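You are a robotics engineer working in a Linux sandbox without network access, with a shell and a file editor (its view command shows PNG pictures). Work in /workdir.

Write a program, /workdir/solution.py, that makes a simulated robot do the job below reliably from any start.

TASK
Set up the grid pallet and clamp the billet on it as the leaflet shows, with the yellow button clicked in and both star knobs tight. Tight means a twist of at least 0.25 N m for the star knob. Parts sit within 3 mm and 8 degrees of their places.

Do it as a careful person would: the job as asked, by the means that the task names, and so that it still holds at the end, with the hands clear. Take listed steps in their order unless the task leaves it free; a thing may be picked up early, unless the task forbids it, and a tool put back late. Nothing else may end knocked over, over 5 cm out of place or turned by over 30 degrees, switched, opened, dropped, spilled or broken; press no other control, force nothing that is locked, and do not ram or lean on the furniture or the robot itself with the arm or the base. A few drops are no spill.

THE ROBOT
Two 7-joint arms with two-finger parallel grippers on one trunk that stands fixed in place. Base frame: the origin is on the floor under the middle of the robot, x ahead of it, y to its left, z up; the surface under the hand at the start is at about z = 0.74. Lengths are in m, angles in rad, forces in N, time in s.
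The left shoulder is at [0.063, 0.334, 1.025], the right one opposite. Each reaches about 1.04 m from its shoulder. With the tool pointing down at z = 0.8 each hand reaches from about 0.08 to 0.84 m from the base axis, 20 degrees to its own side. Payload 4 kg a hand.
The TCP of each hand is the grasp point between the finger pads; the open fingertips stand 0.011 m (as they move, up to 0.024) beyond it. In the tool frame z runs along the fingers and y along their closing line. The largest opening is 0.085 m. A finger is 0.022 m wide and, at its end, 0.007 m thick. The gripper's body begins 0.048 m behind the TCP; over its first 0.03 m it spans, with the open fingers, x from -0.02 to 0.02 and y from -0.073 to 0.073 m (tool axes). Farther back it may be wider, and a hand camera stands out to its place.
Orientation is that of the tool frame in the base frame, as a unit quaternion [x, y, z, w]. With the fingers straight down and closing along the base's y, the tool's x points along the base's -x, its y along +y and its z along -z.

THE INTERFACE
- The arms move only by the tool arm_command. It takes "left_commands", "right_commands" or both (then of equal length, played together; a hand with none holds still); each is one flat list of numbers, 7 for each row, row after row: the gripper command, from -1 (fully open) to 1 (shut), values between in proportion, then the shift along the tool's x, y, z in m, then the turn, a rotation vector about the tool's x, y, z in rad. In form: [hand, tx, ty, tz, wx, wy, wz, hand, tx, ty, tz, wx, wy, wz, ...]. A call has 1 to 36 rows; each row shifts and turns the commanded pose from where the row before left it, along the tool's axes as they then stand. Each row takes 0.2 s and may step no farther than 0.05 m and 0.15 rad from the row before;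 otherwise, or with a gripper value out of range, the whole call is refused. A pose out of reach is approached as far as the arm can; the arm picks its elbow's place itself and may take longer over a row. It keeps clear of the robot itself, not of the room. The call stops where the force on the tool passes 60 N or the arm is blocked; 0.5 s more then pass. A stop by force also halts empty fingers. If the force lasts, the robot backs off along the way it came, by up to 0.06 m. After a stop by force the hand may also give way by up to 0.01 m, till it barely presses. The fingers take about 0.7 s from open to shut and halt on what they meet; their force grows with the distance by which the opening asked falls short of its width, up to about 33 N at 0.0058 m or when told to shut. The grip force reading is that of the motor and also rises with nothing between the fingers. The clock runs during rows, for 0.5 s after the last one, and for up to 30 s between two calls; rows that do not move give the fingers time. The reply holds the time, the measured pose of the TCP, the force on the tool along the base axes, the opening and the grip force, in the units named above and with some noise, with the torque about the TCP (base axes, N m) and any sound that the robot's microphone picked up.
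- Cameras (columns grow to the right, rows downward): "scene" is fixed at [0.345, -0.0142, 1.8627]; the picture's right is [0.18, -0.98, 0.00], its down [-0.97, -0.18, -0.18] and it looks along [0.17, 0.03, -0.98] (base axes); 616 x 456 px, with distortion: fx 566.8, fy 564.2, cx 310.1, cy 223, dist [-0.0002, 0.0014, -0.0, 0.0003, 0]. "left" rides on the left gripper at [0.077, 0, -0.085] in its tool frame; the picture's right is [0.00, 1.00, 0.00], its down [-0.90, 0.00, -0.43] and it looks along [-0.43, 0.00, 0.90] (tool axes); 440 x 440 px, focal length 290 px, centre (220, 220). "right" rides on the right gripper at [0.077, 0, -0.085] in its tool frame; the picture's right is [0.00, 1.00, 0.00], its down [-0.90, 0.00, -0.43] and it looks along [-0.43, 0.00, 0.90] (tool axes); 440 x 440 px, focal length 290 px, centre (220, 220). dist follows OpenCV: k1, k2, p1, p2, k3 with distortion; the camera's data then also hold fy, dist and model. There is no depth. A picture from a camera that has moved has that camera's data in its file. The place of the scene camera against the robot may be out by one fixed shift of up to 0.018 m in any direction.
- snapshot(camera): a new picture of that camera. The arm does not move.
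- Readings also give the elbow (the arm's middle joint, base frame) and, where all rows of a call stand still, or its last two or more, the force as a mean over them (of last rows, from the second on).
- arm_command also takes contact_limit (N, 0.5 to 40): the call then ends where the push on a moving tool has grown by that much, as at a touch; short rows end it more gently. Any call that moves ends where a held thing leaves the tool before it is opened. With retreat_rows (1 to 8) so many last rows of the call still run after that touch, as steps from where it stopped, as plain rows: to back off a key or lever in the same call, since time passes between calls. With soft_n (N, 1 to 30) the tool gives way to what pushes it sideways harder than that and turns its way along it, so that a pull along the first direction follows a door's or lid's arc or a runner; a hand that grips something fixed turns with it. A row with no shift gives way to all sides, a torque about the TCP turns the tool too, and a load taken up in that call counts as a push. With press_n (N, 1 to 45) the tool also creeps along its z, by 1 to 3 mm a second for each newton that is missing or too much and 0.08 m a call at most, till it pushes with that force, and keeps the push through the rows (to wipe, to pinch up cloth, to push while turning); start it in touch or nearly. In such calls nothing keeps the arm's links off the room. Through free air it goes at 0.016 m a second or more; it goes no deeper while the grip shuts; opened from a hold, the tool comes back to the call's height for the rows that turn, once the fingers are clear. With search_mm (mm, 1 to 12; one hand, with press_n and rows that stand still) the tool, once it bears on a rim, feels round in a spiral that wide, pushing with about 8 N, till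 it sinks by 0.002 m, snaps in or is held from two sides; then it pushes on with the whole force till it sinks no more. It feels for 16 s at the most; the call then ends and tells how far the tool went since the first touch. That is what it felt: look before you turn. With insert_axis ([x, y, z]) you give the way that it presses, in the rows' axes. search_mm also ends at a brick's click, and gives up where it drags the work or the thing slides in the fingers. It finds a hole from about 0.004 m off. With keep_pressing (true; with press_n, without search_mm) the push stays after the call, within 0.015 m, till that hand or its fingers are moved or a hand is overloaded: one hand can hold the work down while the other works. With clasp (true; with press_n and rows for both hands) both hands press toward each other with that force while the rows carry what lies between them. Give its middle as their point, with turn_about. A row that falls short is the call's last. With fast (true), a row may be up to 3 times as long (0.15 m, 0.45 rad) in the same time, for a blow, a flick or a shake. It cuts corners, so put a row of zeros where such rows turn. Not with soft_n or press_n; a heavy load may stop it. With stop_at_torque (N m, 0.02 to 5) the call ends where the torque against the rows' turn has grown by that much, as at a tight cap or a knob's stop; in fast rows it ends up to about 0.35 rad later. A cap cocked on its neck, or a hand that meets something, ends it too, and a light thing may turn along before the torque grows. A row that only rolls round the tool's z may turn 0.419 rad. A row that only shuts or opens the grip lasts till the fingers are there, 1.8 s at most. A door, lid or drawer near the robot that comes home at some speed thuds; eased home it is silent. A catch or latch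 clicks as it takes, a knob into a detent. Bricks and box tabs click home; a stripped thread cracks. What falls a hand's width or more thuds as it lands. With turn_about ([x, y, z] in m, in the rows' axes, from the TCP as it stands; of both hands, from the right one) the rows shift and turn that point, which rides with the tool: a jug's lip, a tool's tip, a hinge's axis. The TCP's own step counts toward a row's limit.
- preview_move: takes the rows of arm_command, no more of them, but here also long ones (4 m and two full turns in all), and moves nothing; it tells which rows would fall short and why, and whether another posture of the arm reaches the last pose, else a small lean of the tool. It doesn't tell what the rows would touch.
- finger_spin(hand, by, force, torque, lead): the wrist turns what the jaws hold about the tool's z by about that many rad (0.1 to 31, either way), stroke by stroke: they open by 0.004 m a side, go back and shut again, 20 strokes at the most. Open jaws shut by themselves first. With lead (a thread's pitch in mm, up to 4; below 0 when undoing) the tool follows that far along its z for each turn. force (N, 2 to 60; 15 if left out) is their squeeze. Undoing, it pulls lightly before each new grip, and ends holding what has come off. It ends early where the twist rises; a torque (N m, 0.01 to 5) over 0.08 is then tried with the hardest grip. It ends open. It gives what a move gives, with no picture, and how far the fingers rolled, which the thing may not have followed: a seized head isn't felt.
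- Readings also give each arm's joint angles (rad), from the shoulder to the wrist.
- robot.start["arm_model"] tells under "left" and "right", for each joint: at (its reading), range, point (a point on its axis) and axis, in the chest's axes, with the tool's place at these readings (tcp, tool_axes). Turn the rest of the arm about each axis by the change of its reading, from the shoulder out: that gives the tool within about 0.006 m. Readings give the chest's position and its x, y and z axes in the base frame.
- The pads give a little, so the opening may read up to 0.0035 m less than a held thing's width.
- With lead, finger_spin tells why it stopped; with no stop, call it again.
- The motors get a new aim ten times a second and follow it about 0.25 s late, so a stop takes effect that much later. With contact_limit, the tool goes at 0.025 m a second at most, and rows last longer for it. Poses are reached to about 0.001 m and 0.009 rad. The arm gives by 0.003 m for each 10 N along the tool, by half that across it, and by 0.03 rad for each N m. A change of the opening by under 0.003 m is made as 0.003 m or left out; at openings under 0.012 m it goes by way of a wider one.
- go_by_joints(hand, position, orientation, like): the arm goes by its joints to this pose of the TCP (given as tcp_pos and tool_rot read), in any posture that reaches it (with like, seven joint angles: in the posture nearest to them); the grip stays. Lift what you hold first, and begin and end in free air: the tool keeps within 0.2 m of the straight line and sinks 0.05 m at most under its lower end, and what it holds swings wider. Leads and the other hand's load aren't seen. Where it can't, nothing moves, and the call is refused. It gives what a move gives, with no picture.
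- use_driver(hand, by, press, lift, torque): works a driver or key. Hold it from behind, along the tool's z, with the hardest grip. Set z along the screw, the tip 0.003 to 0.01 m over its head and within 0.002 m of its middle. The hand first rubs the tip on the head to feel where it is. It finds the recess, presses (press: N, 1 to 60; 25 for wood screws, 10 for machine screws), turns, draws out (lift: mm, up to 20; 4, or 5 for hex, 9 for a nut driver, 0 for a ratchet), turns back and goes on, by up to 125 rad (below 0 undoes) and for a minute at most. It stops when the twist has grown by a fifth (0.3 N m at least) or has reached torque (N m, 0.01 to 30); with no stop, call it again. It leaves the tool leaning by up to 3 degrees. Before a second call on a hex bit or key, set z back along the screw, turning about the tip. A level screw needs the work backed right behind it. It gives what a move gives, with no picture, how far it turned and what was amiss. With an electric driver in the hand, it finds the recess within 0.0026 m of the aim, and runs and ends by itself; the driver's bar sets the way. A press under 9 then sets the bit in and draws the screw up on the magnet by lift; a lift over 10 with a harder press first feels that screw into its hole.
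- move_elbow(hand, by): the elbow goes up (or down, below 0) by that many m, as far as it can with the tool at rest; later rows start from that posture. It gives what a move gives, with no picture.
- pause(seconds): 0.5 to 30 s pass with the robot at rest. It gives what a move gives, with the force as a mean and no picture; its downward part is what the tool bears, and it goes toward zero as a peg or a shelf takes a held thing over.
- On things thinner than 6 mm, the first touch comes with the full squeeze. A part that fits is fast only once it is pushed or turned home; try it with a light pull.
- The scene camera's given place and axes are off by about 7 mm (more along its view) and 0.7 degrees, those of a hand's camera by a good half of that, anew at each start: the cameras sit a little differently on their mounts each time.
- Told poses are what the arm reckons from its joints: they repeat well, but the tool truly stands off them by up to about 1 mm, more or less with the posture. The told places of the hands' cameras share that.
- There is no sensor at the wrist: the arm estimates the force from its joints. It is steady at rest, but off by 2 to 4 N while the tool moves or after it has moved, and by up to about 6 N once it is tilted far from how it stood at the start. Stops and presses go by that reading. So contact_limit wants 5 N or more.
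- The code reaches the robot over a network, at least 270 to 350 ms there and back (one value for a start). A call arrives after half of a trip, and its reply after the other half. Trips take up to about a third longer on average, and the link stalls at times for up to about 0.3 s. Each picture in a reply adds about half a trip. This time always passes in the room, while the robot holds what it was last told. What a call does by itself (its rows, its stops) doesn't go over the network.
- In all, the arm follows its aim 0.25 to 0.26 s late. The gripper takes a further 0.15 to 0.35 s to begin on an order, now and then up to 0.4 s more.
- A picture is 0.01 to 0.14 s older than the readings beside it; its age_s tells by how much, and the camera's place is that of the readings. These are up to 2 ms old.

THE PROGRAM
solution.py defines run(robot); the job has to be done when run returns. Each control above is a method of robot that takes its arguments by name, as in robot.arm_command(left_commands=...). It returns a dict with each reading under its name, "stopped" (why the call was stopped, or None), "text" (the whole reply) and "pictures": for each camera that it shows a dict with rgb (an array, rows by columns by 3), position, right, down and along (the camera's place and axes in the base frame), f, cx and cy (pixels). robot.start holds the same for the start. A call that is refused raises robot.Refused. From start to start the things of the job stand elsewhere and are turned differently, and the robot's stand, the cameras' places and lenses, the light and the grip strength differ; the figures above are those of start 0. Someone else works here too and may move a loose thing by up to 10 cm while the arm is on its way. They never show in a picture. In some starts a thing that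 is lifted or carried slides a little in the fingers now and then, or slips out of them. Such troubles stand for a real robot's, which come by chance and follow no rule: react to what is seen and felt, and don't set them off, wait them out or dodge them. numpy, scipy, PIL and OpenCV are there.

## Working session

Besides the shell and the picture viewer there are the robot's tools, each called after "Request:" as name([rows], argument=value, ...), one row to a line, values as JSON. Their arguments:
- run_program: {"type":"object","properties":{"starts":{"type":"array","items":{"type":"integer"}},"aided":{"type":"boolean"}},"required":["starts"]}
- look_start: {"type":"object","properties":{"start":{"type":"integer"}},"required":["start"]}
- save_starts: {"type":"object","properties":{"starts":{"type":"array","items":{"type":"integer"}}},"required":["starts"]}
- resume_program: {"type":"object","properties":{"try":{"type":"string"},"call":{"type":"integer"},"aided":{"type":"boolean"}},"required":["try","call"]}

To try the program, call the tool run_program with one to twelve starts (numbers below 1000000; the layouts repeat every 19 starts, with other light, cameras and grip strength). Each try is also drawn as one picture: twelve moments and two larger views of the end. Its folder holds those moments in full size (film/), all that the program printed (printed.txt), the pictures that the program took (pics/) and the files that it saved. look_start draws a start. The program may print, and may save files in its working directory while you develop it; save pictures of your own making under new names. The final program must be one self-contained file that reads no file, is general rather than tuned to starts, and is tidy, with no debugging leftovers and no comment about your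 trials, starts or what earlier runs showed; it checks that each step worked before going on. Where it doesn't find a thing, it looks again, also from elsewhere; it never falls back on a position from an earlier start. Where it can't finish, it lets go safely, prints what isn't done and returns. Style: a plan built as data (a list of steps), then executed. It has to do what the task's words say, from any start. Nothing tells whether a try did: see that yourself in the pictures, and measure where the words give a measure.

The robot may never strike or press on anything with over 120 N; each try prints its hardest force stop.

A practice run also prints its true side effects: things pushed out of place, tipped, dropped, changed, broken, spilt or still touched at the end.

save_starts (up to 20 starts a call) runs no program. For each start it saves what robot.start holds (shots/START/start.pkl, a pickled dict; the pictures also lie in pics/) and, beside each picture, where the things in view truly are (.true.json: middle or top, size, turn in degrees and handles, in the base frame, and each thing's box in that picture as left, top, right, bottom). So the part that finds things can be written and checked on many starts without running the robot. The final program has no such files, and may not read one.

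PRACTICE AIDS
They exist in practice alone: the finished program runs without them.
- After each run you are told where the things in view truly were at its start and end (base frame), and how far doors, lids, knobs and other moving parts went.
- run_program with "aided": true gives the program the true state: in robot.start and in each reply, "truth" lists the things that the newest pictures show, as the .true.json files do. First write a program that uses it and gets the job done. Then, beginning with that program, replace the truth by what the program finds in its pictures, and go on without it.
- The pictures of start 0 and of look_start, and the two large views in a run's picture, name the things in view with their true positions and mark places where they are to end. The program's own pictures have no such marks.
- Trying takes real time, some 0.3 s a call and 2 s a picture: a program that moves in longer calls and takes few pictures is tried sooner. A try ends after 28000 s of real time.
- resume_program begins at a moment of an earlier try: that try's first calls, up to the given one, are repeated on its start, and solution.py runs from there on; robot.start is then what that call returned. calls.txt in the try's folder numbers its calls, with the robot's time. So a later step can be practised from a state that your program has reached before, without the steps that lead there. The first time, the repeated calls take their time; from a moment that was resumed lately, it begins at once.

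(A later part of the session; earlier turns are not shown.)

```bash
cd /workdir && cat src/f_job.py
```

```text
# ---------------------------------------------------------------- the plan

@dataclass(eq=False)
class Step:
    action: str                 # the method of Job that does it
    kind: Kind
    place: str
    seat: np.ndarray = None     # the part's final pose on the pallet
    way: tuple = ((0, 0, PEG + 2.5),)       # its last stretch, as offsets from the seat (mm)
    proud: float = 0.0          # how far above its seat it may stay for now (mm)

    def __str__(self):
        return f"{self.action} the {self.kind.name} on {self.place}"


def on_grid(action, kind, name, height=0.0, yaw=0.0, **options):
    return Step(action, kind, name, flat(*GRID[name] * MM, height * MM, yaw), **options)


PLAN = [
    *(on_grid("mount", PAD, name) for name in ("C3", "E3", "C2", "E2")),
    *(on_grid("mount", PIN, name) for name in ("B2", "C4", "E4")),
    *(on_grid("mount", POST, name) for name in ("A3", "G3")),
    on_grid("mount", BUTTON, "G5", proud=4),
    on_grid("click", BUTTON, "G5"),
    Step("inspect", PALLET, "the table"),
    Step("mount", BILLET, "the pads", flat(0, -7.5 * MM, 12 * MM), ((1, -3, 61), (2, -3, 1.5), (-0.5, 0.7, 1.5))),
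    Step("mount", JAW, "C1 and E1", flat(0, -60 * MM, 0), ((0, -3, 26), (0, -3, PEG + 2.5), (0, 0, PEG + 2.5))),
    *(on_grid("mount", STRAP, name, 35.5, yaw, way=((0, 0, 37),)) for name, yaw in zip(STUDS, (0, np.pi))),
    *(on_grid("mount", WASHER, name, 50, way=((0, 0, 22.5),)) for name in STUDS),
    *(on_grid("mount", KNOB, name, 59.5, way=((0, 0, 13),), proud=6) for name in STUDS),
    *(on_grid("tighten", KNOB, name, 59.5) for name in STUDS),
]
ATTEMPTS = 12
TORQUE = 0.45


# ---------------------------------------------------------------- keeping track of the table

SURVEY = {"right": (-0.08, -0.3, -0.52), "left": (0.42, 0.22, 0.02)}
ON_TABLE = np.diag([0.005, 0.005, 0.002, 0.005, 0.005, 0.1])
AT_REST = np.diag([0.01, 0.01, 0.002, 0.015, 0.015, 0.3])
IN_HAND = np.diag([0.0012, 0.0008, 0.0008, 0.01, 0.04, 0.01])


class Bench:
    """The two arms, and what their cameras have found on the table."""

    def __init__(self, robot):
        self.robot = robot
        self.arms = {hand: Arm(robot, hand) for hand in HANDS}
        self.arm = self.arms["right"]       # the one at work
        self.things = []
        self.lost = []          # kinds of which a thing has gone, and where it was last
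        self.shunned = []       # poses of the tool that have failed

    @property
    def pallet(self):
        return self.things[0]

    def besides(self, thing):
        return [other for other in self.things if other is not thing]

    def lacking(self, kind):
        return kind.count - sum(thing.kind is kind for thing in self.things)

    def lose(self, thing):
        self.things.remove(thing)
        self.lost.append((thing.kind, thing.centre))

    def relief(self, wary=False):
        """What the arm at work has to keep clear of; if wary, also all that may have got onto the pallet."""
        unknown = [Thing(HEADROOM, self.pallet.pose)] if wary and self.things else []
        return Relief(self.besides(self.arm.load) + unknown, TABLE_Z + (0.05 if wary else 0.03))

    def park(self):
        if not is_near(self.arm.aim, PARK[self.arm.hand], 0.03, 0.2):
            self.arm.travel(PARK[self.arm.hand], self.relief(wary=True))

    def take_arm(self, hand):
        """Puts that hand to work, once the other one is out of its way."""
        if hand != self.arm.hand:
            self.park()
        self.arm = self.arms[hand]
        return self.arm

    def look_at(self, point, yaw, tilt, distance, relief):
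        """A view of a point from the free and easy pose that is most like the one asked for."""
        arm = self.arm
        options = np.array(list(product(np.arange(-12, 12) * np.pi / 12, np.arange(-2, 5) * 0.2, (0, 0.05, 0.12))))
        tools = np.array([aimed(point, yaw + turn, tilt + lean, distance + back) for turn, lean, back in options])
        costs = strain(posture(arm.hand, tools)) + abs(options) @ [1, 2, 6] + sum(2 * alike(tools, old) for old in self.shunned)
        points = arm.points
        for index in np.argsort(costs)[:np.isfinite(costs).sum()]:
            if relief.gaps(tools[[index]], points)[0, -1] > CLEARANCE:
                arm.travel(tools[index], relief)
                return arm.look()
        raise Mishap(f"the {arm.hand} hand can't look at {point.round(2)}")

    def look_round(self, point, distance, hand=None):
        """Views of a point from three sides."""
        arm = self.take_arm(hand or HANDS[int(point[1] < 0)])
        arm.opening = FULL_OPENING
        ahead = np.arctan2(*(point - SHOULDER[arm.hand])[1::-1])
        views, relief = [], self.relief(wary=True)
        for turn, tilt in ((1.4, 0.2), (0, 0.6), (-1.4, 0.2)):
            with suppress(Mishap):
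                views.append(self.look_at(point, ahead + turn, tilt, distance, relief))
        return views

    def survey(self, yaw=0.0, height=1.16, rows=((0.5, 0.3), (0.7, 0.42))):
        """Views of the whole table."""
        views, relief = [], self.relief(wary=True)
        for hand, ys in SURVEY.items():
            arm = self.take_arm(hand)
            arm.opening = FULL_OPENING
            for (x, tilt), order in zip(rows, (1, -1, 1)):
                for y in ys[::order]:
                    with suppress(Mishap):
                        arm.travel(aimed(np.array([x, y, height]), yaw, tilt, 0), relief)
                    views.append(arm.look())
        return views

    def find_pallet(self, views):
        """Finds the pallet anew; what is mounted on it goes along."""
        found = []
        find_missing(PALLET, views, found)
        if found and self.things:
            self.move_pallet(found[0].pose)
        self.things = self.things or found
        return bool(found)

    def move_pallet(self, pose):
        move = pose @ inv(self.pallet.pose)
        for thing in self.things:
            if thing.steps or thing is self.pallet:
                thing.pose = move @ thing.pose

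    def take_stock(self):
        """Calibrates both cameras on the fingers and the pallet, and finds everything."""
        views = self.survey()
        for arm in self.arms.values():
            fit_mount([view for view in views if view.mount is arm.mount])
        if not self.find_pallet(views):
            views += self.survey(0.4, 1.1, ((0.42, 0.2), (0.62, 0.2)))
            if not self.find_pallet(views):
                raise Mishap("the pallet isn't to be seen")
        find_missing(LEAFLET, views, self.things)
        views += self.look_round(self.pallet.centre, 0.27)
        for arm in sorted(self.arms.values(), key=lambda arm: arm.mount is views[-1].mount):
            own = [view for view in views if view.mount is arm.mount]
            log("fingers", arm.hand, arm.mount * 1000)  #DEV
            self.pallet.pose = fit(PALLET.shape, self.pallet.pose, own, ON_TABLE, (6, 4, 3, 2, 1.5),
                                   mount=arm.mount, fingers=view_of_fingers(own)).pose
            log("calibrated", arm.hand, arm.mount * 1000, self.pallet.pose[:3, 3] * 1000)  #DEV
        del self.things[1:]
        for kind in KINDS:
            find_missing(kind, views, self.things)
        log_things(self.things)  #DEV
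        for kind in KINDS:
            self.look_closer(kind, views)

    def look_closer(self, kind, views, most=3):
        """Goes to the spots that may be a lacking thing of this kind."""
        visited = []
        while self.lacking(kind) and len(visited) < most:
            point = next_spot(kind, views, self.things, visited, 0.05)
            if point is None:
                break
            visited.append(point)
            close = self.look_round(point, 0.16 + 1.5 * kind.shape.radius)
            find_missing(kind, close, self.things)
            log("closer", kind.name, point, "lacking", self.lacking(kind), [v.index for v in close])  #DEV

    def search_for(self, kind, point=None):
        """Looks for a lacking thing where it was last, then all over the table, then from other sides."""
        lacking = self.lacking(kind)
        rounds = [self.survey, partial(self.survey, 0.5, 1.05, ((0.38, 0.2), (0.55, 0.2), (0.72, 0.3)))]
        if point is not None:
            rounds.insert(0, partial(self.look_round, np.r_[point[:2], TABLE_Z], 0.3))
        for look in rounds if lacking else ():
            views = look()
            find_missing(kind, views, self.things)
            if self.lacking(kind) == lacking:
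                self.look_closer(kind, views)
            log("search", kind.name, point, "lacking", self.lacking(kind), [v.index for v in views])  #DEV
            if self.lacking(kind) < lacking:
                log_things(self.things[-1:])  #DEV
                return True
        return False

    def refit_pallet(self, views):
        """Fits the pallet to the view that shows it best, and brings the other views in line with that one."""
        matches = [fit(PALLET.shape, self.pallet.pose, [view], ON_TABLE, (10, 7, 5, 3, 2, 1.5), self.things[1:]) for view in views]
        best = max(matches, key=lambda match: match.evidence)
        log_fit("pallet", PALLET, self.pallet.pose, best, [views[[m is best for m in matches].index(True)]])  #DEV
        if best.support < FOUND:
            self.lost.append((PALLET, self.pallet.centre))
            raise Mishap("the pallet isn't where it was")
        self.move_pallet(best.pose)
        for view, match in zip(views, matches):
            if match.support > FOUND:
                view.told = best.pose @ inv(match.pose) @ view.told

    def refit_load(self, view):
        """Measures where the held part sits in the fingers; it may have slid down."""
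        arm = self.arm
        thing, pose, others = arm.load, view.tool @ arm.held, self.besides(arm.load)
        freedom = IN_HAND @ np.kron(np.eye(2), view.tool[:3, :3].T)
        match = fit(thing.shape, pose, [view], freedom, (5, 4, 3, 2, 1.5), others)
        if match.support < 0.55 or not is_near(match.pose, pose, 1.8 * MM, 0.06):
            log_fit("held first", thing.kind, pose, match, [view], view.tool)  #DEV
            freedom = np.r_[freedom, [[0, 0, 0.005, 0, 0, 0]], 4 * freedom[4:5]]
            slid = [fit(thing.shape, raised(pose, -slide), [view], freedom, (6, 4, 3, 2, 1.5), others)
                    for slide in (0.001, 0.004, 0.007, 0.01)]
            match = max(match, *slid, key=lambda other: other.support)
        log_fit("held", thing.kind, pose, match, [view], view.tool)  #DEV
        if match.support > 0.4:
            thing.pose, arm.held = match.pose, inv(view.tool) @ match.pose


# ---------------------------------------------------------------- doing the steps

class Job(Bench):
    @property
    def pending(self):
        return [step for step in PLAN if not any(step in thing.steps for thing in self.things)]

    def resting_pose(self, step, like):
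        """The pose of a part that has just been put in the step's seat."""
        return like_pose(step.kind, self.pallet.pose @ raised(step.seat, step.proud * MM), like)

    def sits(self, step, pose, tolerance):
        """Whether a part in this pose is where the step wants it."""
        error = inv(self.pallet.pose @ step.seat) @ pose
        turn = wrap(yaw_of(error) * step.kind.symmetry) / step.kind.symmetry if step.kind.symmetry in (1, 2) else 0
        height = error[2, 3] - np.clip(error[2, 3], 0, step.proud * MM)
        return norm([*error[:2, 3], height]) < tolerance and error[2, 2] > np.cos(0.1) and abs(turn) < 0.11

    def part_at(self, step):
        """The part that is in the step's seat, or on its way down into it."""
        step = next(other for other in PLAN if other.kind is step.kind and other.place == step.place)
        return next((thing for thing in self.things if thing.kind is step.kind and self.sits(step, thing.pose, 2 * MM)), None)

    def plan(self, step):
        """The loose part that is easiest to bring to the step's place, and its first hop."""
        kind = step.kind
        goal = Station(kind, self.pallet.pose @ raised(step.seat, step.proud * MM * (kind is KNOB)), self.shunned,
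                       drop=4 * MM * (kind in (PAD, BUTTON)))
        loose = [thing for thing in self.things if thing.kind is kind and not thing.steps]
        strays = [thing for thing in loose if self.pallet.holds(np.r_[thing.centre[:2], TABLE_Z + 0.01], 0)]
        sources = {thing: Station(kind, thing.pose, self.shunned, np.inf) for thing in strays[:1] or loose}
        reliefs = {thing: Relief(self.besides(thing), min(TABLE_Z, thing.corners[:, 2].min())) for thing in sources}
        plans = []
        for direct in (True, False):
            stops = [] if direct else stops_for(kind, self.pallet, Relief(self.things), self.shunned)
            for thing in sorted(sources, key=lambda thing: (sources[thing].picking + goal.putting).min()):
                hop = first_hop(sources[thing], goal, stops, reliefs[thing])
                plans += [(thing, hop)] if hop else []
                if hop and hop.cost < HOP_COST + 1.2:
                    break
            if any(hop.cost < 2 * HOP_COST + 1 for _, hop in plans):
                break
        if not plans:
            for thing in sources:
                self.lose(thing)
            raise Mishap(f"no way to bring a {kind.name} there")
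        return min(plans, key=lambda plan: plan[1].cost)

    def sight(self, thing, views):
        """Measures a thing anew in close views."""
        others = self.besides(thing)
        seen = recognise(thing.kind, thing.centre, views, others, 0.008)
        match = max((fit(thing.shape, pose, views, AT_REST, others=others) for pose in (seen.pose, thing.pose)),
                    key=lambda match: match.evidence)
        log_fit("sight", thing.kind, thing.pose, match, views)  #DEV
        if match.support < 0.42:
            self.lose(thing)
            raise Mishap(f"the {thing.kind.name} isn't where it was")
        thing.pose = match.pose

    def pick_up(self, thing, hop):
        arm, relief, planned = self.arm, self.relief(), hop.source @ hop.grip
        yaw, tilt, _ = tool_angles(planned[:3, :3])
        arm.opening = opening_for(hop.width)
        views = [self.look_at(thing.centre, yaw, 0.05 if tilt > 0.25 else 0.45, 0.17 + thing.shape.radius, relief)]
        arm.travel(arm.clear_above(planned, relief), relief)
        views.append(arm.look())
        self.sight(thing, views)
        thing.pose = like_pose(thing.kind, thing.pose, hop.source)
        tool = thing.pose @ hop.grip
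        if not is_near(tool, planned, 0.006, 0.2):
            raise Mishap(f"the {thing.kind.name} lies otherwise than it seemed")
        over = raised(tool, thing.corners[:, 2].max() - apply(tool, arm.points)[:, 2].min() + 3 * MM)
        if not arm.feel([at_height(tool, arm.aim[2, 3]), over]):
            arm.home_in(over, min(0.8 * MM, (arm.opening - hop.width) / 4))
            arm.feel([tool])
        if arm.pose[2, 3] > tool[2, 3] + 2.5 * MM:
            raise Mishap(f"the fingers met something beside the {thing.kind.name}", tool)
        arm.set_opening(0)
        if abs(arm.width - hop.width + MM) > 4 * MM:
            arm.set_opening(opening_for(hop.width))
            raise Mishap(f"the grip on the {thing.kind.name} failed", tool)
        held = inv(arm.pose) @ thing.pose
        off_centre = apply(held, thing.shape.centre) - apply(inv(hop.grip), thing.shape.centre)
        arm.load, arm.held = thing, shifted(held, -Y * off_centre[1])
        if arm.rise(self.relief()):
            self.let_go()
            raise Mishap(f"the {thing.kind.name} doesn't come free", tool)

    def let_go(self):
        """Opens the fingers a little and draws them up."""
        arm = self.arm
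        arm.load = None
        arm.set_opening(opening_for(arm.width + MM))
        arm.follow([arm.clear_above(arm.aim, self.relief())], 0.015)

    def lower(self, pose, drop=0.0):
        """Sets the load down on the table, or wherever it comes to bear."""
        arm, relief = self.arm, self.relief()
        arm.travel(arm.clear_above(raised(pose, drop) @ inv(arm.held), relief), relief)
        self.refit_load(arm.look())
        tool = raised(pose, drop or -2 * MM) @ inv(arm.held)
        arm.feel([at_height(tool, arm.aim[2, 3]), tool], force=6)

    def insert(self, hop, step):
        """Brings the load along the step's way into its seat."""
        arm, relief = self.arm, self.relief()
        seat = at_height(inv(self.pallet.pose) @ hop.target, step.seat[2, 3])
        start, depth = np.add(step.way[0], [0, 0, 4]), max(step.proud, hop.drop / MM)

        def tool_at(*offset):
            return self.pallet.pose @ shifted(seat, np.multiply(offset, MM)) @ inv(arm.held)

        def measure():
            view = arm.look()
            self.refit_load(view)
            self.refit_pallet([view])

        def is_in():
            log("seated at", (arm.pose - tool_at(0, 0, 0))[:3, 3] * 1000)  #DEV
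            return arm.pose[2, 3] < tool_at(0, 0, depth + 2.7)[2, 3]

        arm.travel(arm.clear_above(tool_at(*start), relief), relief)
        measure()
        if arm.feel([at_height(tool_at(*start), arm.aim[2, 3]), tool_at(*start)]):
            raise Mishap(f"the {step.kind.name} met something on its way down", arm.pose)
        for _ in range(3):
            measure()
            for offset in step.way:
                arm.feel([tool_at(*offset)], force=8)
            if len(step.way) == 1:
                arm.home_in(tool_at(*step.way[0]))
            bottom = tool_at(*step.way[-1][:2], hop.drop / MM or depth - 1.5)
            arm.feel([bottom], 0.002, 6)
            if not is_in():
                arm.feel_to(bottom[2, 3], 0.0015, 12)
            if not is_in():
                arm.feel_round()
            if is_in() or arm.feel_to(tool_at(*start)[2, 3], force=12):
                return
            arm.follow([tool_at(*start)], 0.01)
        raise Mishap(f"the {step.kind.name} doesn't go in", arm.pose)

    def recover(self, hop, step):
        """Frees the hand after a mishap: a load that it still holds goes back where it came from."""
        arm, thing = self.arm, self.arm.load
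        over_seat = thing and hop.last and norm((thing.pose - hop.target)[:2, 3]) < 0.015
        with suppress(Mishap):
            if thing and arm.width > 4 * MM:
                if not arm.rise(self.relief()):
                    self.lower(hop.source)
                self.let_go()
        if arm.load and arm.width > 4 * MM:
            with suppress(Mishap):
                arm.feel_to(TABLE_Z)
            self.let_go()
        elif arm.load and over_seat:
            thing.pose = self.resting_pose(step, hop.target)
        elif arm.load:
            self.lose(thing)
        arm.load = None
        arm.rise(self.relief(wary=True), 20)

    def hop(self, step):
        """Moves a part one hop nearer to the step's place."""
        thing, hop = self.plan(step)
        log_hop(step, thing, hop)  #DEV
        self.take_arm(hop.hand).snapped = False
        try:
            self.pick_up(thing, hop)
            if hop.last:
                self.insert(hop, step)
                thing.pose = self.resting_pose(step, thing.pose)
            else:
                self.lower(hop.target, hop.drop)
                thing.pose = hop.target
            self.let_go()
        except Mishap as mishap:
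            self.note(step, mishap)
            self.recover(hop, step)

    def match_seat(self, thing, step, views, freedom):
        """The best fit of a part to the views, starting from the poses that it may have in its seat."""
        seat = like_pose(thing.kind, self.pallet.pose @ step.seat, thing.pose)
        turns = np.arange(4) * np.pi / 12 if thing.kind is KNOB else [0]
        heights = {0, step.proud * MM, max(0, round((thing.pose - seat)[2, 3], 3))}
        match = max((fit(thing.shape, seat @ flat(0, 0, height, turn), views, freedom, (8, 6, 4, 3, 2, 1.5), self.besides(thing))
                     for height, turn in product(heights, turns)), key=lambda match: match.evidence)
        log_fit("placed e%.0f" % match.evidence, thing.kind, seat, match, views)  #DEV
        return match

    def confirm(self, thing, step):
        """Looks whether a part sits as the step wants it, and again from other sides in case of doubt."""
        views = [self.arm.look()]
        for freedom, tolerance in ((SLIDE, 2 * MM), (FREE, 3 * MM)):
            if freedom is FREE or not views[0].shows(thing.centre):
                views += self.look_round(thing.centre, 0.18, self.arm.hand)
            self.refit_pallet(views)
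            match = self.match_seat(thing, step, views, freedom)
            if match.support > 0.45 and self.sits(step, match.pose, tolerance):
                seat = self.pallet.pose @ step.seat
                height = np.clip((match.pose - seat)[2, 3], 0, step.proud * MM)
                thing.pose = frame(match.pose[:3, :3], raised(seat, height)[:3, 3])
                thing.steps += (step,)
                return
        thing.steps = ()
        if match.support > 0.45:
            thing.pose = match.pose
        else:
            self.sight(thing, views)
        raise Mishap(f"the {thing.kind.name} doesn't sit right")

    def hover(self, thing, height, opening, tilts):
        """Brings the handiest arm over a mounted part; gives the pose that has the fingertips on its axis."""
        point, relief = apply(thing.pose, Z * height), Relief(self.besides(thing))
        turns = [tool_rotation(yaw, tilt) for yaw, tilt in product(np.arange(24) * np.pi / 12, tilts)]
        tools = np.array([frame(turn, point - turn @ [-0.009 * (turn[2, 0] > 0.1), 0, fingertip(opening)]) for turn in turns])
        costs = np.array([strain(posture(hand, tools)) + 0.2 * norm(tools - arm.aim, axis=(1, 2)) for hand, arm in self.arms.items()])
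        costs += 3 * tools[:, 2, 0] + relief.crowding(tools, opening) + sum(2 * alike(tools, old) for old in self.shunned)
        hand_index, index = np.unravel_index(costs.argmin(), costs.shape)
        arm, relief, on_pallet = self.take_arm(HANDS[hand_index]), self.relief(), inv(self.pallet.pose) @ tools[index]
        arm.opening = opening_for(opening + 0.008)
        arm.travel(arm.clear_above(tools[index], relief), relief)
        self.refit_pallet([arm.look()])
        tool = self.pallet.pose @ on_pallet
        arm.home_in(at_height(tool, arm.aim[2, 3]))
        return tool

    def mount(self, step):
        if not self.part_at(step):
            if all(thing.steps for thing in self.things if thing.kind is step.kind) and not self.search_for(step.kind):
                raise Mishap(f"no {step.kind.name} is to be seen")
            self.hop(step)
        if thing := self.part_at(step):
            self.confirm(thing, step)

    def click(self, step):
        """Pushes the button home with the tips of the shut fingers."""
        thing = self.part_at(step)
        tool = self.hover(thing, 0.015, 0, (0, 0.25, 0.5, 0.75))
        self.arm.set_opening(0)
        self.arm.feel([raised(tool, -0.004)], force=6)
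        for force in (20, 36):
            self.arm.feel_to(tool[2, 3] - 0.04, 0.0015, force)
            log("click", (self.arm.pose - tool)[:3, 3] * 1000, [arm.snapped for arm in self.arms.values()])  #DEV
            if any(arm.snapped for arm in self.arms.values()):
                break
        self.arm.follow([raised(tool, 0.025)], 0.015)
        self.arm.set_opening(0.04)
        self.confirm(thing, step)

    def tighten(self, step):
        """Turns the knob down till it holds the torque twice in a row."""
        thing = self.part_at(step)
        tool = self.hover(thing, 0.005, 0.035, (0,))
        try:
            if self.arm.feel([tool]):
                raise Mishap("the fingers met something beside the knob", tool)
            self.arm.home_in(tool)
            if not any(self.arm.spin(TORQUE) < 1.2 for _ in range(8)):
                raise Mishap("the knob doesn't get tight")
        finally:
            self.arm.set_opening(0.055)
            self.arm.rise(self.relief(), 20)
        self.confirm(thing, step)

    def check_seats(self):
        """Looks at the pallet from three sides: the steps of a part that has left its seat are undone."""
        views = self.look_round(self.pallet.centre, 0.25, self.arm.hand)
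        self.refit_pallet(views)
        for thing in [thing for thing in self.things[1:] if thing.steps]:
            match = self.match_seat(thing, thing.steps[-1], views, SLIDE)
            if match.evidence < -15 or match.support > 0.6 and not self.sits(thing.steps[-1], match.pose, 3.5 * MM):
                print(f"a {thing.kind.name} has left its seat")
                self.lose(thing)

    def inspect(self, step):
        self.check_seats()
        if not self.lost:
            self.pallet.steps += (step,)

    def note(self, step, mishap):
        print(f"{step}: {mishap}")
        log_mishap(mishap)  #DEV
        if mishap.tool is not None:
            self.shunned.append(mishap.tool)

    def find_lost(self):
        while self.lost:
            kind, point = self.lost.pop()
            if kind is PALLET:
                self.find_pallet(self.survey())
            else:
                self.search_for(kind, point)

    def work(self):
        """Does the steps in their order, each as often as it takes, within reason."""
        attempts = Counter()
        if not dev_begin(self):  #DEV
            self.take_stock()
        while self.pending and attempts[self.pending[0]] < ATTEMPTS:
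            step = self.pending[0]
            attempts[step] += 1
            if dev_step(self, step, attempts[step]): break  #DEV
            try:
                self.find_lost()
                getattr(self, step.action)(step)
            except Mishap as mishap:
                self.note(step, mishap)
        self.check_seats()

    def withdraw(self):
        """Parks the arm at work with its fingers open; the other one is parked already."""
        with suppress(Mishap):
            self.arm.rise(self.relief(wary=True), 20)
            self.arm.opening = FULL_OPENING
            self.park()


def like_pose(kind, pose, like):
    """Of the poses in which a part looks the same as in this one, the one most like another."""
    if kind.symmetry == 0:
        return frame(turn_onto(like[:3, 2], pose[:3, 2]) @ like[:3, :3], pose[:3, 3])
    return max(pose @ spins_of(kind), key=lambda other: np.sum(other[:3, :3] * like[:3, :3]))


def run(robot):
    robot = dev_robot(robot)  #DEV
    job = Job(robot)
    try:
        job.work()
    except Mishap as mishap:
        print(mishap)
    job.withdraw()
    for step in job.pending:
        print("not done:", step)
    dev_end(job)  #DEV
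```

```bash
cd /workdir && cat src/e_arm.py; cat devhooks.py; cat build.py
```

```text
# ---------------------------------------------------------------- the arms

MAX_ROWS = 36
CLEARANCE = 0.016
THREAD_PITCH = 1.25
PARK = {"left": frame(tool_rotation(0.4, 0.1), (0.42, 0.56, 1.04)),
        "right": frame(tool_rotation(-0.4, 0.1), (0.42, -0.56, 1.04))}


class Mishap(Exception):
    """Something didn't go as planned; the job can go on after a fresh look."""

    def __init__(self, what, tool=None):
        super().__init__(what)
        self.tool = tool        # the pose of the tool that is to blame, if any


def raised(pose, height):
    return shifted(pose, Z * height)


def at_height(pose, height):
    return raised(pose, height - pose[2, 3])


def is_near(a, b, distance, angle):
    return norm(a[:3, 3] - b[:3, 3]) < distance and norm(rotvec(a[:3, :3].T @ b[:3, :3])) < angle


def between(a, b, share):
    move = inv(a) @ b
    return a @ frame(rot(share * rotvec(move[:3, :3])), share * move[:3, 3])


def aimed(point, yaw, tilt, distance):
    """The tool's pose that has the point in the middle of its camera's picture."""
    tool = frame(tool_rotation(yaw, tilt), point)
    return shifted(tool, -tool[:3, :3] @ apply(CAMERA, Z * distance))


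def paths_between(start, end):
    """Ways from one pose to another: the yaw goes round either way, and the hand may straighten or draw in."""
    a, b = (np.r_[pose[:3, 3], tool_angles(pose[:3, :3])] for pose in (start, end))
    turn = wrap(b[3] - a[3])
    for yaw, straighten, draw_in in product((turn, turn - 2 * np.pi * np.sign(turn)), (0, 1), (0, 0.1, 0.2)):
        b[3] = a[3] + yaw
        count = int(max(norm(b[:3] - a[:3]) / 0.02, norm(b[3:] - a[3:]) / 0.07)
                    + 6 * straighten + 60 * draw_in) // 2 * 2 + 2
        share = np.linspace(0, 1, count + 1)[:, None]
        points = a + (b - a) * share
        bulge = np.sin(np.pi * share)
        points[:, 4:] *= 1 - straighten * bulge
        points[:, :1] -= draw_in * bulge
        yield np.array([frame(tool_rotation(*point[3:]), point[:3]) for point in points])


class Arm:
    def __init__(self, robot, hand):
        self.robot, self.hand, self.reply = robot, hand, robot.start
        self.aim = self.pose                    # the commanded pose; friction keeps the tool a little off it
        self.opening = FULL_OPENING
        # Where the camera is said to be in the tool frame, and how far it is found to be off.
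        self.lens = apply(inv(self.pose), np.array(robot.start["pictures"][hand]["position"]))
        self.mount = np.zeros(6)
        self.snapped = False
        self.load, self.held = None, None       # the thing in the fingers, and its pose in the tool frame

    def reading(self, name):
        return np.array(self.reply[f"{self.hand}_{name}"])

    @property
    def pose(self):
        return frame(Rotation.from_quat(self.reading("tool_rot")).as_matrix(), self.reading("tcp_pos"))

    @property
    def width(self):
        return float(self.reading("width"))

    @property
    def joints(self):
        return self.reading("joint angles") * JOINT_SIGNS[self.hand]

    @property
    def points(self):
        """Points all over the hand and its load, in the tool frame."""
        points = hand_points(round(self.width / MM), round((self.width if self.load else self.opening) / MM))[::3]
        return np.r_[points, apply(self.held, self.load.shape.edges[:, :3])] if self.load else points

    def check_load(self):
        if self.load:
            self.load.pose = self.pose @ self.held
            if self.width < 4 * MM:
                raise Mishap(f"the {self.load.kind.name} slipped out of the fingers")

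    def call(self, control, **arguments):
        try:
            self.reply = getattr(self.robot, control)(**arguments)
        except self.robot.Refused as refusal:
            raise Mishap(f"{control} was refused: {refusal}") from refusal
        self.snapped |= "heard: snap" in self.reply["text"]

    def send(self, track, **options):
        """Plays the rows that lead through a track of poses; tells why the call was stopped, if it was."""
        track = [self.aim, *track]
        moves = [inv(a) @ b for a, b in zip(track, track[1:])]
        rows = [[1 - 2 * self.opening / FULL_OPENING, *move[:3, 3], *rotvec(move[:3, :3])] for move in moves]
        self.call("arm_command", **{f"{self.hand}_commands": np.round(rows, 7).ravel().tolist()}, **options)
        log_move(self, track[-1], len(rows), options)  #DEV
        pose, stopped = self.pose, self.reply["stopped"]
        if "on the row's line" in self.reply["text"]:
            self.aim = min((between(a, b, share) for a, b in zip(track, track[1:]) for share in np.linspace(0, 1, 21)),
                           key=lambda aim: norm((aim - pose)[:3, 3]))
        elif stopped or "press_n" in options or not is_near(pose, track[-1], 0.004, 0.04):
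            self.aim = pose
        else:
            self.aim = shifted(track[-1], 0.6 * (track[-1] is not track[0]) * (pose - track[-1])[:3, 3])
        self.check_load()
        return stopped

    def follow(self, poses, step=0.049, **options):
        """Moves through the poses in straight lines; tells why it stopped short, if it did."""
        track = []
        for a, b in zip([self.aim, *poses], poses):
            move = inv(a) @ b
            count = int(max(norm(move[:3, 3]) / step, norm(rotvec(move[:3, :3])) / 0.145)) + 1
            track += [between(a, b, (row + 1) / count) for row in range(count)]
        while track:
            gap = inv(self.aim) @ track[0]
            if not is_near(gap, np.eye(4), 0.0499, 0.149):
                track.insert(0, between(self.aim, track[0], 0.5))
                continue
            rows, track = track[:MAX_ROWS], track[MAX_ROWS:]
            if stopped := self.send(rows, **options):
                return stopped
        return None

    def feel(self, poses, step=0.005, force=7):
        """Moves gently; tells whether it touched something on the way."""
        return bool(self.follow(poses, step, contact_limit=force))

    def feel_to(self, height, step=0.005, force=7):
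        """Moves gently up or down to a height; tells whether it touched something on the way."""
        return self.feel([at_height(self.aim, height)], step, force)

    def home_in(self, goal, tolerance=0.5 * MM):
        """Takes up what friction leaves between the tool and a goal that it has gone to."""
        for _ in range(5):
            if norm((self.pose - goal)[:2, 3]) > tolerance:
                self.follow([goal])

    def feel_round(self):
        """Pushes straight down and feels for a hole nearby."""
        self.send([self.aim] * 3, press_n=8, search_mm=3, insert_axis=(-self.aim[2, :3]).tolist())

    def spin(self, torque):
        """Screws down what is between the fingers; tells how far they rolled if the twist then held them."""
        self.call("finger_spin", hand=self.hand, by=31, force=20, torque=torque, lead=THREAD_PITCH)
        self.aim, self.opening = self.pose, self.width
        log_move(self, self.aim, 0, {"spin": [k for k in self.reply if not k.startswith(HANDS)]})  #DEV
        stopped = self.reply["stopped"]
        if stopped and "torque" not in stopped:
            raise Mishap(f"the turning stopped: {stopped}")
        return float(self.reply["text"].split("fingers rolled:")[1].split()[0]) if stopped else np.inf

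    def set_opening(self, opening):
        self.opening = opening
        self.send([self.aim])

    def look(self):
        view = View(self.robot.snapshot(camera=self.hand)["pictures"][self.hand], self.lens, self.mount, self.width)
        log_view(self, view)  #DEV
        return view

    def straighten(self):
        """Brings the elbow back on top, from where it drifts as the arm moves."""
        if abs(self.joints[2]) > 0.45:
            self.call("move_elbow", hand=self.hand, by=0.3)
            log("elbow", self.joints)  #DEV

    def clear_above(self, pose, relief):
        """The lowest pose, from this one upward, in which hand and load are clear of everything."""
        return raised(pose, max(0, CLEARANCE - relief.gaps(pose[None], self.points)[0, -1]))

    def rise(self, relief, force=12):
        """Goes straight up till it is clear; tells whether something held it back."""
        goal = self.clear_above(self.aim, relief)
        return self.feel([goal], force=force) and self.pose[2, 3] < goal[2, 3] - 3 * MM

    def travel(self, goal, relief):
        """Goes to a clear pose, as low as the relief allows and within the arm's reach."""
        self.straighten()
        best, least, points = None, np.inf, self.points
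        for path in paths_between(self.aim, goal):
            if len(path) / 20 >= least:
                continue
            needed = path[:, 2, 3] + CLEARANCE - relief.gaps(path, points)[:, -1]
            apart = abs(np.subtract.outer(*[np.arange(len(path))] * 2))
            lifts = ((needed - 0.008 * (apart - 1).clip(0)).max(1) - path[:, 2, 3]).clip(0)
            path[:, 2, 3] += lifts
            angles = np.unwrap(posture(self.hand, path), axis=0)
            angles[:, 6] += 2 * np.pi * np.round((self.joints[6] - angles[0, 6]) / (2 * np.pi))
            strains = np.minimum(strain(angles), 20)
            cost = len(path) / 20 + 4 * lifts.mean() + strains.mean() + strains[len(path) // 4:].max() / 2
            if cost < least:
                best, least = (path, lifts), cost
        path, lifts = best
        log("travel", len(path), least, lifts.max())  #DEV
        poses = [path[0]] * 2 * int(lifts[0] > 0.003) + list(path[2::2]) + [path[-1]] * int(lifts[-1] > MM) + [goal] * 2
        stopped = self.follow(poses)
        if not stopped and is_near(self.aim, goal, 0.04, 0.2) and not is_near(self.aim, goal, 0.004, 0.04):
            self.straighten()
            stopped = self.follow([goal], 0.01)
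        if stopped or not is_near(self.pose, goal, 0.004, 0.04):
            raise Mishap(f"the {self.hand} hand didn't get there: {stopped or 'it fell short'}", goal)

# ---- development hooks
import pickle, time, os, sys
np.set_printoptions(precision=3, suppress=True, linewidth=220)
LOGF = open('log.txt', 'w') if DEV_RUN else sys.stdout
VIEWS, FITS = [], []
def fmt(a):
    if isinstance(a, (float, np.floating)): return '%.3f' % a
    return str(a)
def log(*a):
    if a[0] in ('travel','elbow'): a = ('   c',) + a
    LOGF.write(' '.join(map(fmt, a)) + '\n'); LOGF.flush()
NCALL = [0]
def log_move(arm, goal, n, options):
    e = arm.pose
    o = {k: v for k, v in options.items() if k != 'insert_axis'}
    txt = arm.reply['text'].split('\n')
    extra = [l for l in txt if not l.startswith(('left_', 'right_', 'time_s', 'chest', 'left joints', 'right joints', 'left joint', 'right joint'))]
    log('   c%d t%.0f' % (NCALL[0], arm.reply['time_s']), arm.hand[0], 'n%d' % n, o or '', 'err', np.round((e - goal)[:3, 3] * 1000, 1), np.round(rotvec(e[:3, :3] @ goal[:3, :3].T) * 1000).astype(int), 'F', arm.reading('force').round(0), 'w%.1f' % (arm.reading('width') * 1000), 'q', arm.joints.round(1), ' | '.join(extra).replace('the force on the tool changed by as much as was asked','touch').split('; the commanded pose')[0].replace('stopped in row','row')[:400])
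def log_view(arm, view):
    view.index = len(VIEWS); VIEWS.append(dict(hand=arm.hand, opening=float(arm.reading('width')), mount=arm.mount, lens=view.lens, call=NCALL[0]))
def log_things(things):
    for t in things: log('  ', t.kind.name, t.centre, 'tilt %.0f yaw %.0f s%.2f' % (np.degrees(np.arccos(t.pose[2, 2].clip(-1, 1))), np.degrees(yaw_of(t.pose)), t.support))
def log_fit(label, kind, prior, match, views, axes=np.eye(4)):
    c = kind.shape.centre
    d = (apply(match.pose, c) - apply(prior, c)) @ axes[:3, :3]
    r = rotvec(match.pose[:3, :3] @ prior[:3, :3].T) @ axes[:3, :3]
    log(' fit#%d' % len(FITS), label, kind.name, 's%.2f' % match.support, 'd', (d * 1000).round(1), 'r', np.degrees(r).round(1))
    FITS.append(dict(label=label, kind=kind.name, prior=prior, pose=match.pose, views=[v.index for v in views], things=pack(JOB[0].things)))
    pickle.dump((VIEWS, FITS), open('fits.pkl', 'wb'))
def log_hop(step, thing, hop):
    log('HOP c%d' % NCALL[0], step.kind.name, step.place, hop.hand, 'last' if hop.last else 'stop', 'cost %.1f' % hop.cost, 'from', thing.centre, np.degrees(tool_angles((hop.source @ hop.grip)[:3, :3])).round(), 'to', hop.target[:3, 3], np.degrees(tool_angles((hop.target @ hop.grip)[:3, :3])).round(), 'w%.0f' % (hop.width * 1000))
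def pack(things): return [(t.kind.name, t.pose, t.support, tuple(ALL.index(s) for s in t.steps if s)) for t in things]
def unpack(things): return [Thing({k.name: k for k in KINDS}[n], p, s, tuple(ALL[i] for i in st)) for n, p, s, st in things]
ALL = list(PLAN)
PLAN[:] = [ALL[i] for i in ONLY] if ONLY else ALL[:LAST]
JOB = []
class Counting:
    def __init__(s, robot): s._r = robot
    def __getattr__(s, name):
        a = getattr(s._r, name)
        if not callable(a) or name == 'Refused': return a
        def f(*args, **kw):
            NCALL[0] += 1
            return a(*args, **kw)
        return f
def dev_robot(robot):
    r = Counting(robot)
    if RESUME:
        r.start = robot.pause(seconds=0.5); r.start['pictures'] = {h: dict(position=(0, 0, 0)) for h in HANDS}
    return r
def dev_begin(job):
    JOB.append(job)
    JOB.append(time.time())
    if RESUME:
        st = pickle.loads(RESUME); job.things = unpack(st['things']); NCALL[0] = st['call'] + 1
        for h, arm in job.arms.items(): arm.mount[:] = st['mounts'][h]; arm.opening = st['grips'][h]
        job.lost = [({k.name: k for k in KINDS}[n], p) for n, p in st['lost']]
        for h, arm in job.arms.items(): arm.aim = st['aims'][h]; arm.lens = st['lens'][h]
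        job.arm = job.arms[st['hand']]; job.shunned = st['shunned']
        return True
def dev_step(job, step, attempt):
    index = ALL.index(step)
    if attempt == 1:
        log('STEP', index, step, 'call', NCALL[0], 'real %.0f' % (time.time() - JOB[1])); MISHAPS[0] = 0
    pickle.dump(dict(things=pack(job.things), call=NCALL[0], hand=job.arm.hand, shunned=job.shunned, mounts={h: a.mount for h, a in job.arms.items()}, grips={h: a.opening for h, a in job.arms.items()}, lens={h: a.lens for h, a in job.arms.items()}, aims={h: a.aim for h, a in job.arms.items()}, lost=[(k.name, p) for k, p in job.lost]), open('state%02d%s.pkl' % (index, 'abcdefghijklmnopqrstuvwxyz'[attempt - 1] if attempt > 1 else ''), 'wb'))
    return MISHAPS[0] >= MAXM or time.time() - JOB[1] > MAXT
MISHAPS = [0]
def log_mishap(m):
    log('MISHAP', m); MISHAPS[0] += 1
def dev_end(job):
    log('END real %.0f' % (time.time() - JOB[1]))
    pickle.dump(dict(things=pack(job.things), mounts={h: a.mount for h, a in job.arms.items()}), open('state99.pkl', 'wb'))
    pickle.dump((VIEWS, FITS), open('fits.pkl', 'wb'))
"""build.py [final] [last=N] [resume=run/stateNN.pkl]"""
import glob,sys,pickle,re
a=dict(x.split('=') if '=' in x else (x,1) for x in sys.argv[1:])
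src=''.join(open(f).read() for f in sorted(glob.glob('/workdir/src/*.py')))
if 'final' in a:
    out=[];ded=False
    for l in src.split('\n'):
        if l.endswith('#DEV'): ded=l.strip().startswith('if not dev_begin'); continue
        out.append(l[4:] if ded else l); ded=False
    src=re.sub(r'\n{4,}','\n\n\n','\n'.join(out))
else:
    res=open(a['resume'],'rb').read() if 'resume' in a else None
    if res: print('call',pickle.loads(res)['call'])
    src+='\nDEV_RUN=True\nONLY=[%s]\nLAST=%s\nMAXM=%s\nMAXT=%s\nRESUME=%r\n'%(a.get('only',''),a.get('last',99),a.get('maxm',4),a.get('maxt',1800),res)+open('/workdir/devhooks.py').read()
open('/workdir/solution.py','w').write(src); compile(src,'s','exec')
```

```bash
cd /workdir && cat src/c_view2.py src/c_view3.py
```

```text
def resting(shape, rotation, x, y, floor):
    """The pose of a shape with its centre over (x, y) and its lowest point on a floor."""
    centre = rotation @ shape.centre
    return frame(rotation, (x - centre[0], y - centre[1], floor - (shape.corners @ rotation[2]).min()))


def search(shape, poses, views, radius, others=()):
    """Tries each pose at all places within a radius and fits the best of them."""
    step = np.clip(shape.radius / 20, 2 * MM, 8 * MM)
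    ticks = np.arange(-(radius // step), radius // step + 1) * step
    shifts = np.array([(x, y, 0) for x in ticks for y in ticks if np.hypot(x, y) <= radius])
    ranked = []
    for pose in poses:
        found, total = np.zeros(len(shifts)), np.full(len(shifts), 15.0)
        for view in views[:3] if shape.radius < 0.1 else views:
            contour = Contour(view, shape, pose, others, most=90)
            if not len(contour.index):
                continue
            places = view.pixels(contour.points[:, None] + shifts @ view.camera[:3, :3])
            width = (contour.normals * (0.8 * step * view.focal / contour.points[:, 2:].clip(0.05)).clip(1.5))[:, None]
            strength = contour.contrast(*contour.sample(places - width), *contour.sample(places + width))
            found += contour.weights @ np.nan_to_num(strength / (strength + 0.15))
            total += contour.weights @ (np.isfinite(strength) + 0.03)
        best = np.argmax(found / total)
        ranked.append((found[best] / total[best], shifted(pose, shifts[best])))
    ranked.sort(key=lambda entry: -entry[0])
    reaches = np.array([4, 3, 2, 1.5]) * (step / (2 * MM)) ** np.array([0.7, 0.5, 0.3, 0])
    return max((fit(shape, pose, views, SLIDE, reaches, others) for _, pose in ranked[:8]),
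               key=lambda match: match.evidence)


# ---------------------------------------------------------------- the parts

PITCH, PEG, PALLET_HEIGHT = 30, 11, 25
GRID = {column + str(row + 1): np.array([(index - 3) * PITCH, (row - 2) * PITCH])
        for index, column in enumerate("ABCDEFG") for row in range(5)}
STUDS = ("B3", "F3")
UPRIGHT, FLIPPED, LYING = (0, 0), (0, 180), (0, 90)
# Ways to pinch a part: which of its solids, along which axis, and at what extra cost.
ENDWISE, ACROSS, FLATWISE = ([0], 0, 0.0), ([0], 1, 0.0), ([0], 2, 0.5)
PEG_HANDLES = (ACROSS, ([1], 1, 1.0), ([0, 1], 2, 1.0))


@dataclass(eq=False)
class Kind:
    """A sort of thing. Its frame has z up as it is mounted, and the origin on its seat."""
    name: str
    shape: Shape
    count: int
    rests: list             # the turns (degrees about x, y) in which it can lie
    symmetry: int           # how many turns about z look alike; 0 for round things
    spot: tuple             # its paint, height and half width (mm) as seen from afar
    handles: tuple = (ACROSS,)
    steady_rests: tuple = (UPRIGHT, LYING)

    def rest_poses(self, x, y, floor, rests=None, steps=None):
        steps = steps or 12 * int(np.ceil(self.shape.radius / 0.02).clip(1, 6))
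        poses = []
        for rest in rests or self.rests:
            turns = np.arange(steps) * 2 * np.pi / steps
            if sum(rest) % 180 == 0:
                turns = turns[:steps // self.symmetry] if self.symmetry else [0.0]
            tilt = rot(np.radians([*rest, 0]))
            poses += [resting(self.shape, rot(Z * turn) @ tilt, x, y, floor) for turn in turns]
        return poses


def pegged(radius, height, paint, chamfer=0.0, peg_paint=STEEL):
    return Shape([rod(radius, 0, height, paint, (0, chamfer)), rod(4.8, -PEG, 0, peg_paint, (1.5, 0))])


def star(z):
    angles = np.arange(48) * np.pi / 24
    radii = 17.5 + 1.5 * np.cos(6 * angles)
    return np.c_[radii * np.cos(angles), radii * np.sin(angles), np.full(48, z)]


def extruded(profile, half_width, paint, spacing=2.5):
    return loft([[(x, y, z) for x, z in profile] for y in (half_width, -half_width)], paint, spacing)


def rack(half_length, half_width, holes):
    return Shape([block((-half_length, half_length), (-half_width, half_width), (0, 22), METAL, 5)],
                 [hole(5.5, 22, BRIGHT, x, y) for x, y in holes])


PALLET = Kind("pallet", Shape(
    [block((-112.2, 112.2), (-82.2, 82.2), (-PALLET_HEIGHT, 0), METAL, 6),
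     block((-112, 112), (-85, -82.2), (-PALLET_HEIGHT, 0), RED, 6)]
    + [rod(4, 0, 70, STEEL, (0, 0), *GRID[name]) for name in STUDS],
    [hole(5.1, 0, BRIGHT, *GRID[name]) for name in GRID if name not in STUDS]),
    1, [UPRIGHT], 1, (BRIGHT, 25, 90))
LEAFLET = Kind("leaflet", Shape([extruded([(0, 4), (1, 4), (162, 283), (161, 283)], 210, STEEL, 8),
                                 rod(1, 0, 4, STEEL)]),
               1, [UPRIGHT], 1, (BRIGHT, 100, 120))
BIG_RACK = Kind("big rack", rack(70, 46, [(x, y) for x in (-48, 0, 48) for y in (-24, 24)]),
                2, [UPRIGHT], 2, (BRIGHT, 24, 45))
SMALL_RACK = Kind("small rack", rack(50, 30, [(-30, 6), (30, 6)]), 1, [UPRIGHT], 1, (BRIGHT, 24, 45))
BILLET = Kind("billet", Shape([block((-51.4, 51.4), (-29, 29), (0, 23.5), METAL, 4)]),
              1, [UPRIGHT, (90, 0)], 2, (BRIGHT, 24, 45), (ACROSS, FLATWISE), [UPRIGHT])
JAW = Kind("side jaw", Shape(
    [block((-41.7, 41.7), (-9.6, 19.6), (0.3, 27.7), GREEN), block((-40, 40), (19.6, 23), (14, 27), STEEL)]
    + [rod(4.8, -PEG, 0.3, STEEL, (1.5, 0), x) for x in (-PITCH, PITCH)]),
    1, [(-78, 0), (-34, 0), (90, 0), (180, 0), UPRIGHT], 1, (GREEN, 18, 30),
    (ENDWISE, FLATWISE), [(-78, 0), (-34, 0), (90, 0)])
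KNOB = Kind("star knob", Shape([loft([star(7), star(21.5)], RED, inset=1.5), rod(10, 0, 7, STEEL)],
                               [hole(4.3, 21.5, BRIGHT)]), 2, [UPRIGHT, FLIPPED, LYING], 6, (RED, 18, 18))
PIN = Kind("stop pin", pegged(7.75, 30, BLUE, 0.8), 3, [UPRIGHT, LYING, FLIPPED], 0, (BLUE, 24, 10), PEG_HANDLES)
PAD = Kind("rest pad", pegged(9.0, 12, BRASS, 1.0), 4, [UPRIGHT, LYING, (0, 68), FLIPPED], 0, (YELLOW, 15, 10), PEG_HANDLES)
BUTTON = Kind("button", pegged(9.8, 14.8, YELLOW, 1.0, YELLOW), 1, [UPRIGHT, LYING, (0, 65), FLIPPED], 0, (YELLOW, 15, 10), PEG_HANDLES)
STRAP = Kind("strap clamp", Shape([extruded([(-42, 0), (34, 0), (34, 6), (21.5, 13.5), (-42, 13.5)], 12, BLACK)],
                                  [hole(4.9, 13.5, BRIGHT), hole(4.9, 0, BRIGHT, facing=-1)]),
             2, [UPRIGHT, FLIPPED, (90, 0), (-90, 0)], 1, (BLACK, 15, 16), (ENDWISE, ACROSS, FLATWISE), [UPRIGHT, (90, 0), (-90, 0)])
POST = Kind("heel post", pegged(8.8, 36, BLACK, 0.8), 2, [UPRIGHT, LYING, FLIPPED], 0, (BLACK, 15, 16), PEG_HANDLES)
WASHER = Kind("washer", Shape([rod(10.8, 0, 8.6, METAL)], [hole(4.7, 8.6, BRIGHT), hole(4.7, 0, BRIGHT, facing=-1)]),
              2, [UPRIGHT, LYING], 0, (BLACK, 8.6, 4), steady_rests=[UPRIGHT])

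HEADROOM = Kind("headroom", Shape([block((-125, 125), (-100, 100), (0, 92), BRIGHT, 50)]), 1, [UPRIGHT], 2, ())

# They are searched for in this order, so that no kind takes the place of a larger look-alike.
FLAT_TOPS = (PALLET, BIG_RACK, SMALL_RACK, BILLET)
KINDS = (PALLET, LEAFLET, BIG_RACK, SMALL_RACK, BILLET, JAW, KNOB, PIN, BUTTON, PAD, STRAP, POST, WASHER)


@dataclass(eq=False)
class Thing:
    kind: Kind
    pose: np.ndarray
    support: float = 1.0
    steps: tuple = ()       # those of the plan that are done with it

    @property
    def shape(self):
        return self.kind.shape

    @property
    def centre(self):
        return apply(self.pose, self.shape.centre)

    @property
    def corners(self):
        return apply(self.pose, self.shape.corners)

    @property
    def top(self):
        return apply(self.pose, self.shape.solids[0].corners)[:, 2].max()

    def holds(self, point, margin):
        local = apply(inv(self.pose), point)
        return any((solid.core[:, :3] @ local + solid.core[:, 3]).max() < margin for solid in self.shape.solids)


# ---------------------------------------------------------------- finding things

MAP_STEP = 2 * MM
MAP = np.stack(np.meshgrid(np.arange(0.18, 1.0, MAP_STEP), np.arange(-0.72, 0.62, MAP_STEP), [TABLE_Z],
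                           indexing="ij"), -1)[:, :, 0].astype(np.float32)
FOUND, SURE = 0.5, 0.64
DEBUG = 0  #DEV


def spots(kind, views, known):
    """Places where the views show a spot of the kind's paint and size that no known thing explains."""
    paint, height, size = kind.spot
    see_through = () if kind in (*FLAT_TOPS, LEAFLET, WASHER) else FLAT_TOPS
    total, count = np.zeros((2, *MAP.shape[:2]), np.float32)
    for view in views:
        explained = np.zeros((view.size, view.size), np.uint8)
        for thing in known:
            for solid in thing.shape.solids if thing.kind not in see_through else ():
                view.cover(explained, apply(thing.pose, solid.corners))
        pixels = view.pixels(apply(inv(view.camera) @ flat(0, 0, height * MM), MAP)).astype(np.float32)
        grey = view.sample(GREY, pixels)
        if paint.channel == GREY:
            value = paint.sign * np.log(grey).clip(-0.8, 0 if see_through else 0.6)
        else:
            value = view.sample(paint.channel, pixels) / (grey + 0.3)
        usable = np.isfinite(value) & (cv2.remap(explained, pixels, None, cv2.INTER_NEAREST) == 0)
        total += np.where(usable, value, 0)
        count += usable
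    mean, seen = total / np.maximum(count, 1), (count > 0).astype(np.float32)

    def average(width):
        sigma = width * MM / MAP_STEP
        return cv2.GaussianBlur(mean, (0, 0), sigma) / (cv2.GaussianBlur(seen, (0, 0), sigma) + 0.2)

    strength = average(size / 2) - (average(1.4 * size) if size < 20 else 0)
    peaks = (strength > 0.04) & (strength == cv2.dilate(strength, np.ones((7, 7))))
    return MAP[peaks][np.argsort(-strength[peaks])] + Z * height * MM


def next_spot(kind, views, known, tried, spacing):
    """The strongest spot on the table that lies apart from those tried, or None."""
    for point in spots(kind, views, known):
        offset = point - known[0].centre if known else np.zeros(3)
        if -0.29 < offset[0] < 0.45 and abs(offset[1]) < 0.59:
            if all(norm(point - old) > spacing for old in tried):
                return point
    return None


def best_views(point, views):
    """The views that show a point, the closest and most central first."""
    def awkwardness(view):
        local = apply(inv(view.camera), point)
        return norm(local) ** 3 / local[2] ** 2
    return sorted((view for view in views if view.shows(point)), key=awkwardness)[:6]


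def recognise(kind, point, views, known, radius=None):
    """The thing of this kind that best explains the views near a point, on the table or on something."""
    if kind is not LEAFLET:
        views = best_views(point, views)
    radius = radius or 0.55 * kind.shape.radius + 0.006
    under = [thing for thing in known if kind not in FLAT_TOPS and thing.kind in (*FLAT_TOPS, STRAP, WASHER)
             and thing.holds(np.r_[point[:2], thing.top - 2 * MM], 0.02)]
    floors = {TABLE_Z} | {round(thing.top - sunk * MM, 3) for thing in under for sunk in (0, PEG)}
    best = Match(flat(*point), 0.0, -np.inf)
    for floor in sorted(floors, key=lambda floor: abs(floor - TABLE_Z)):
        if views and floor >= TABLE_Z and best.support < SURE:
            poses = [pose for pose in kind.rest_poses(*point[:2], floor) if kind is not LEAFLET or pose[0, 0] > 0.9]
            match = search(kind.shape, poses, views, radius, known)
            if 0.35 < match.support < FOUND and len(views) > 1:
                leaning = fit(kind.shape, match.pose, views, FREE, others=known)
                match = leaning if leaning.support > match.support + 0.12 else match
            centre = apply(match.pose, kind.shape.centre)
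            if DEBUG: print(kind.name,point,floor,len(views),centre,round(match.pose[2,2],2),round(match.support,2),round(match.evidence))  #DEV
            if match.evidence > best.evidence and not any(other.holds(centre, 0.002) for other in known):
                best = match
    return Thing(kind, best.pose, best.support)


def find_missing(kind, views, known):
    """Adds to the known things those of a kind that are lacking and that the views show."""
    lacking = kind.count - sum(thing.kind is kind for thing in known)
    tried, found = [], []
    while len(tried) < 3 * lacking + 10 and sum(thing.support > SURE for thing in found) < lacking:
        point = next_spot(kind, views, known + found, tried, 0.008)
        if point is None:
            break
        tried.append(point)
        thing = recognise(kind, point, views, known + found)
        if thing.support > FOUND:
            found.append(thing)
    known += sorted(found, key=lambda thing: -thing.support)[:lacking]
```

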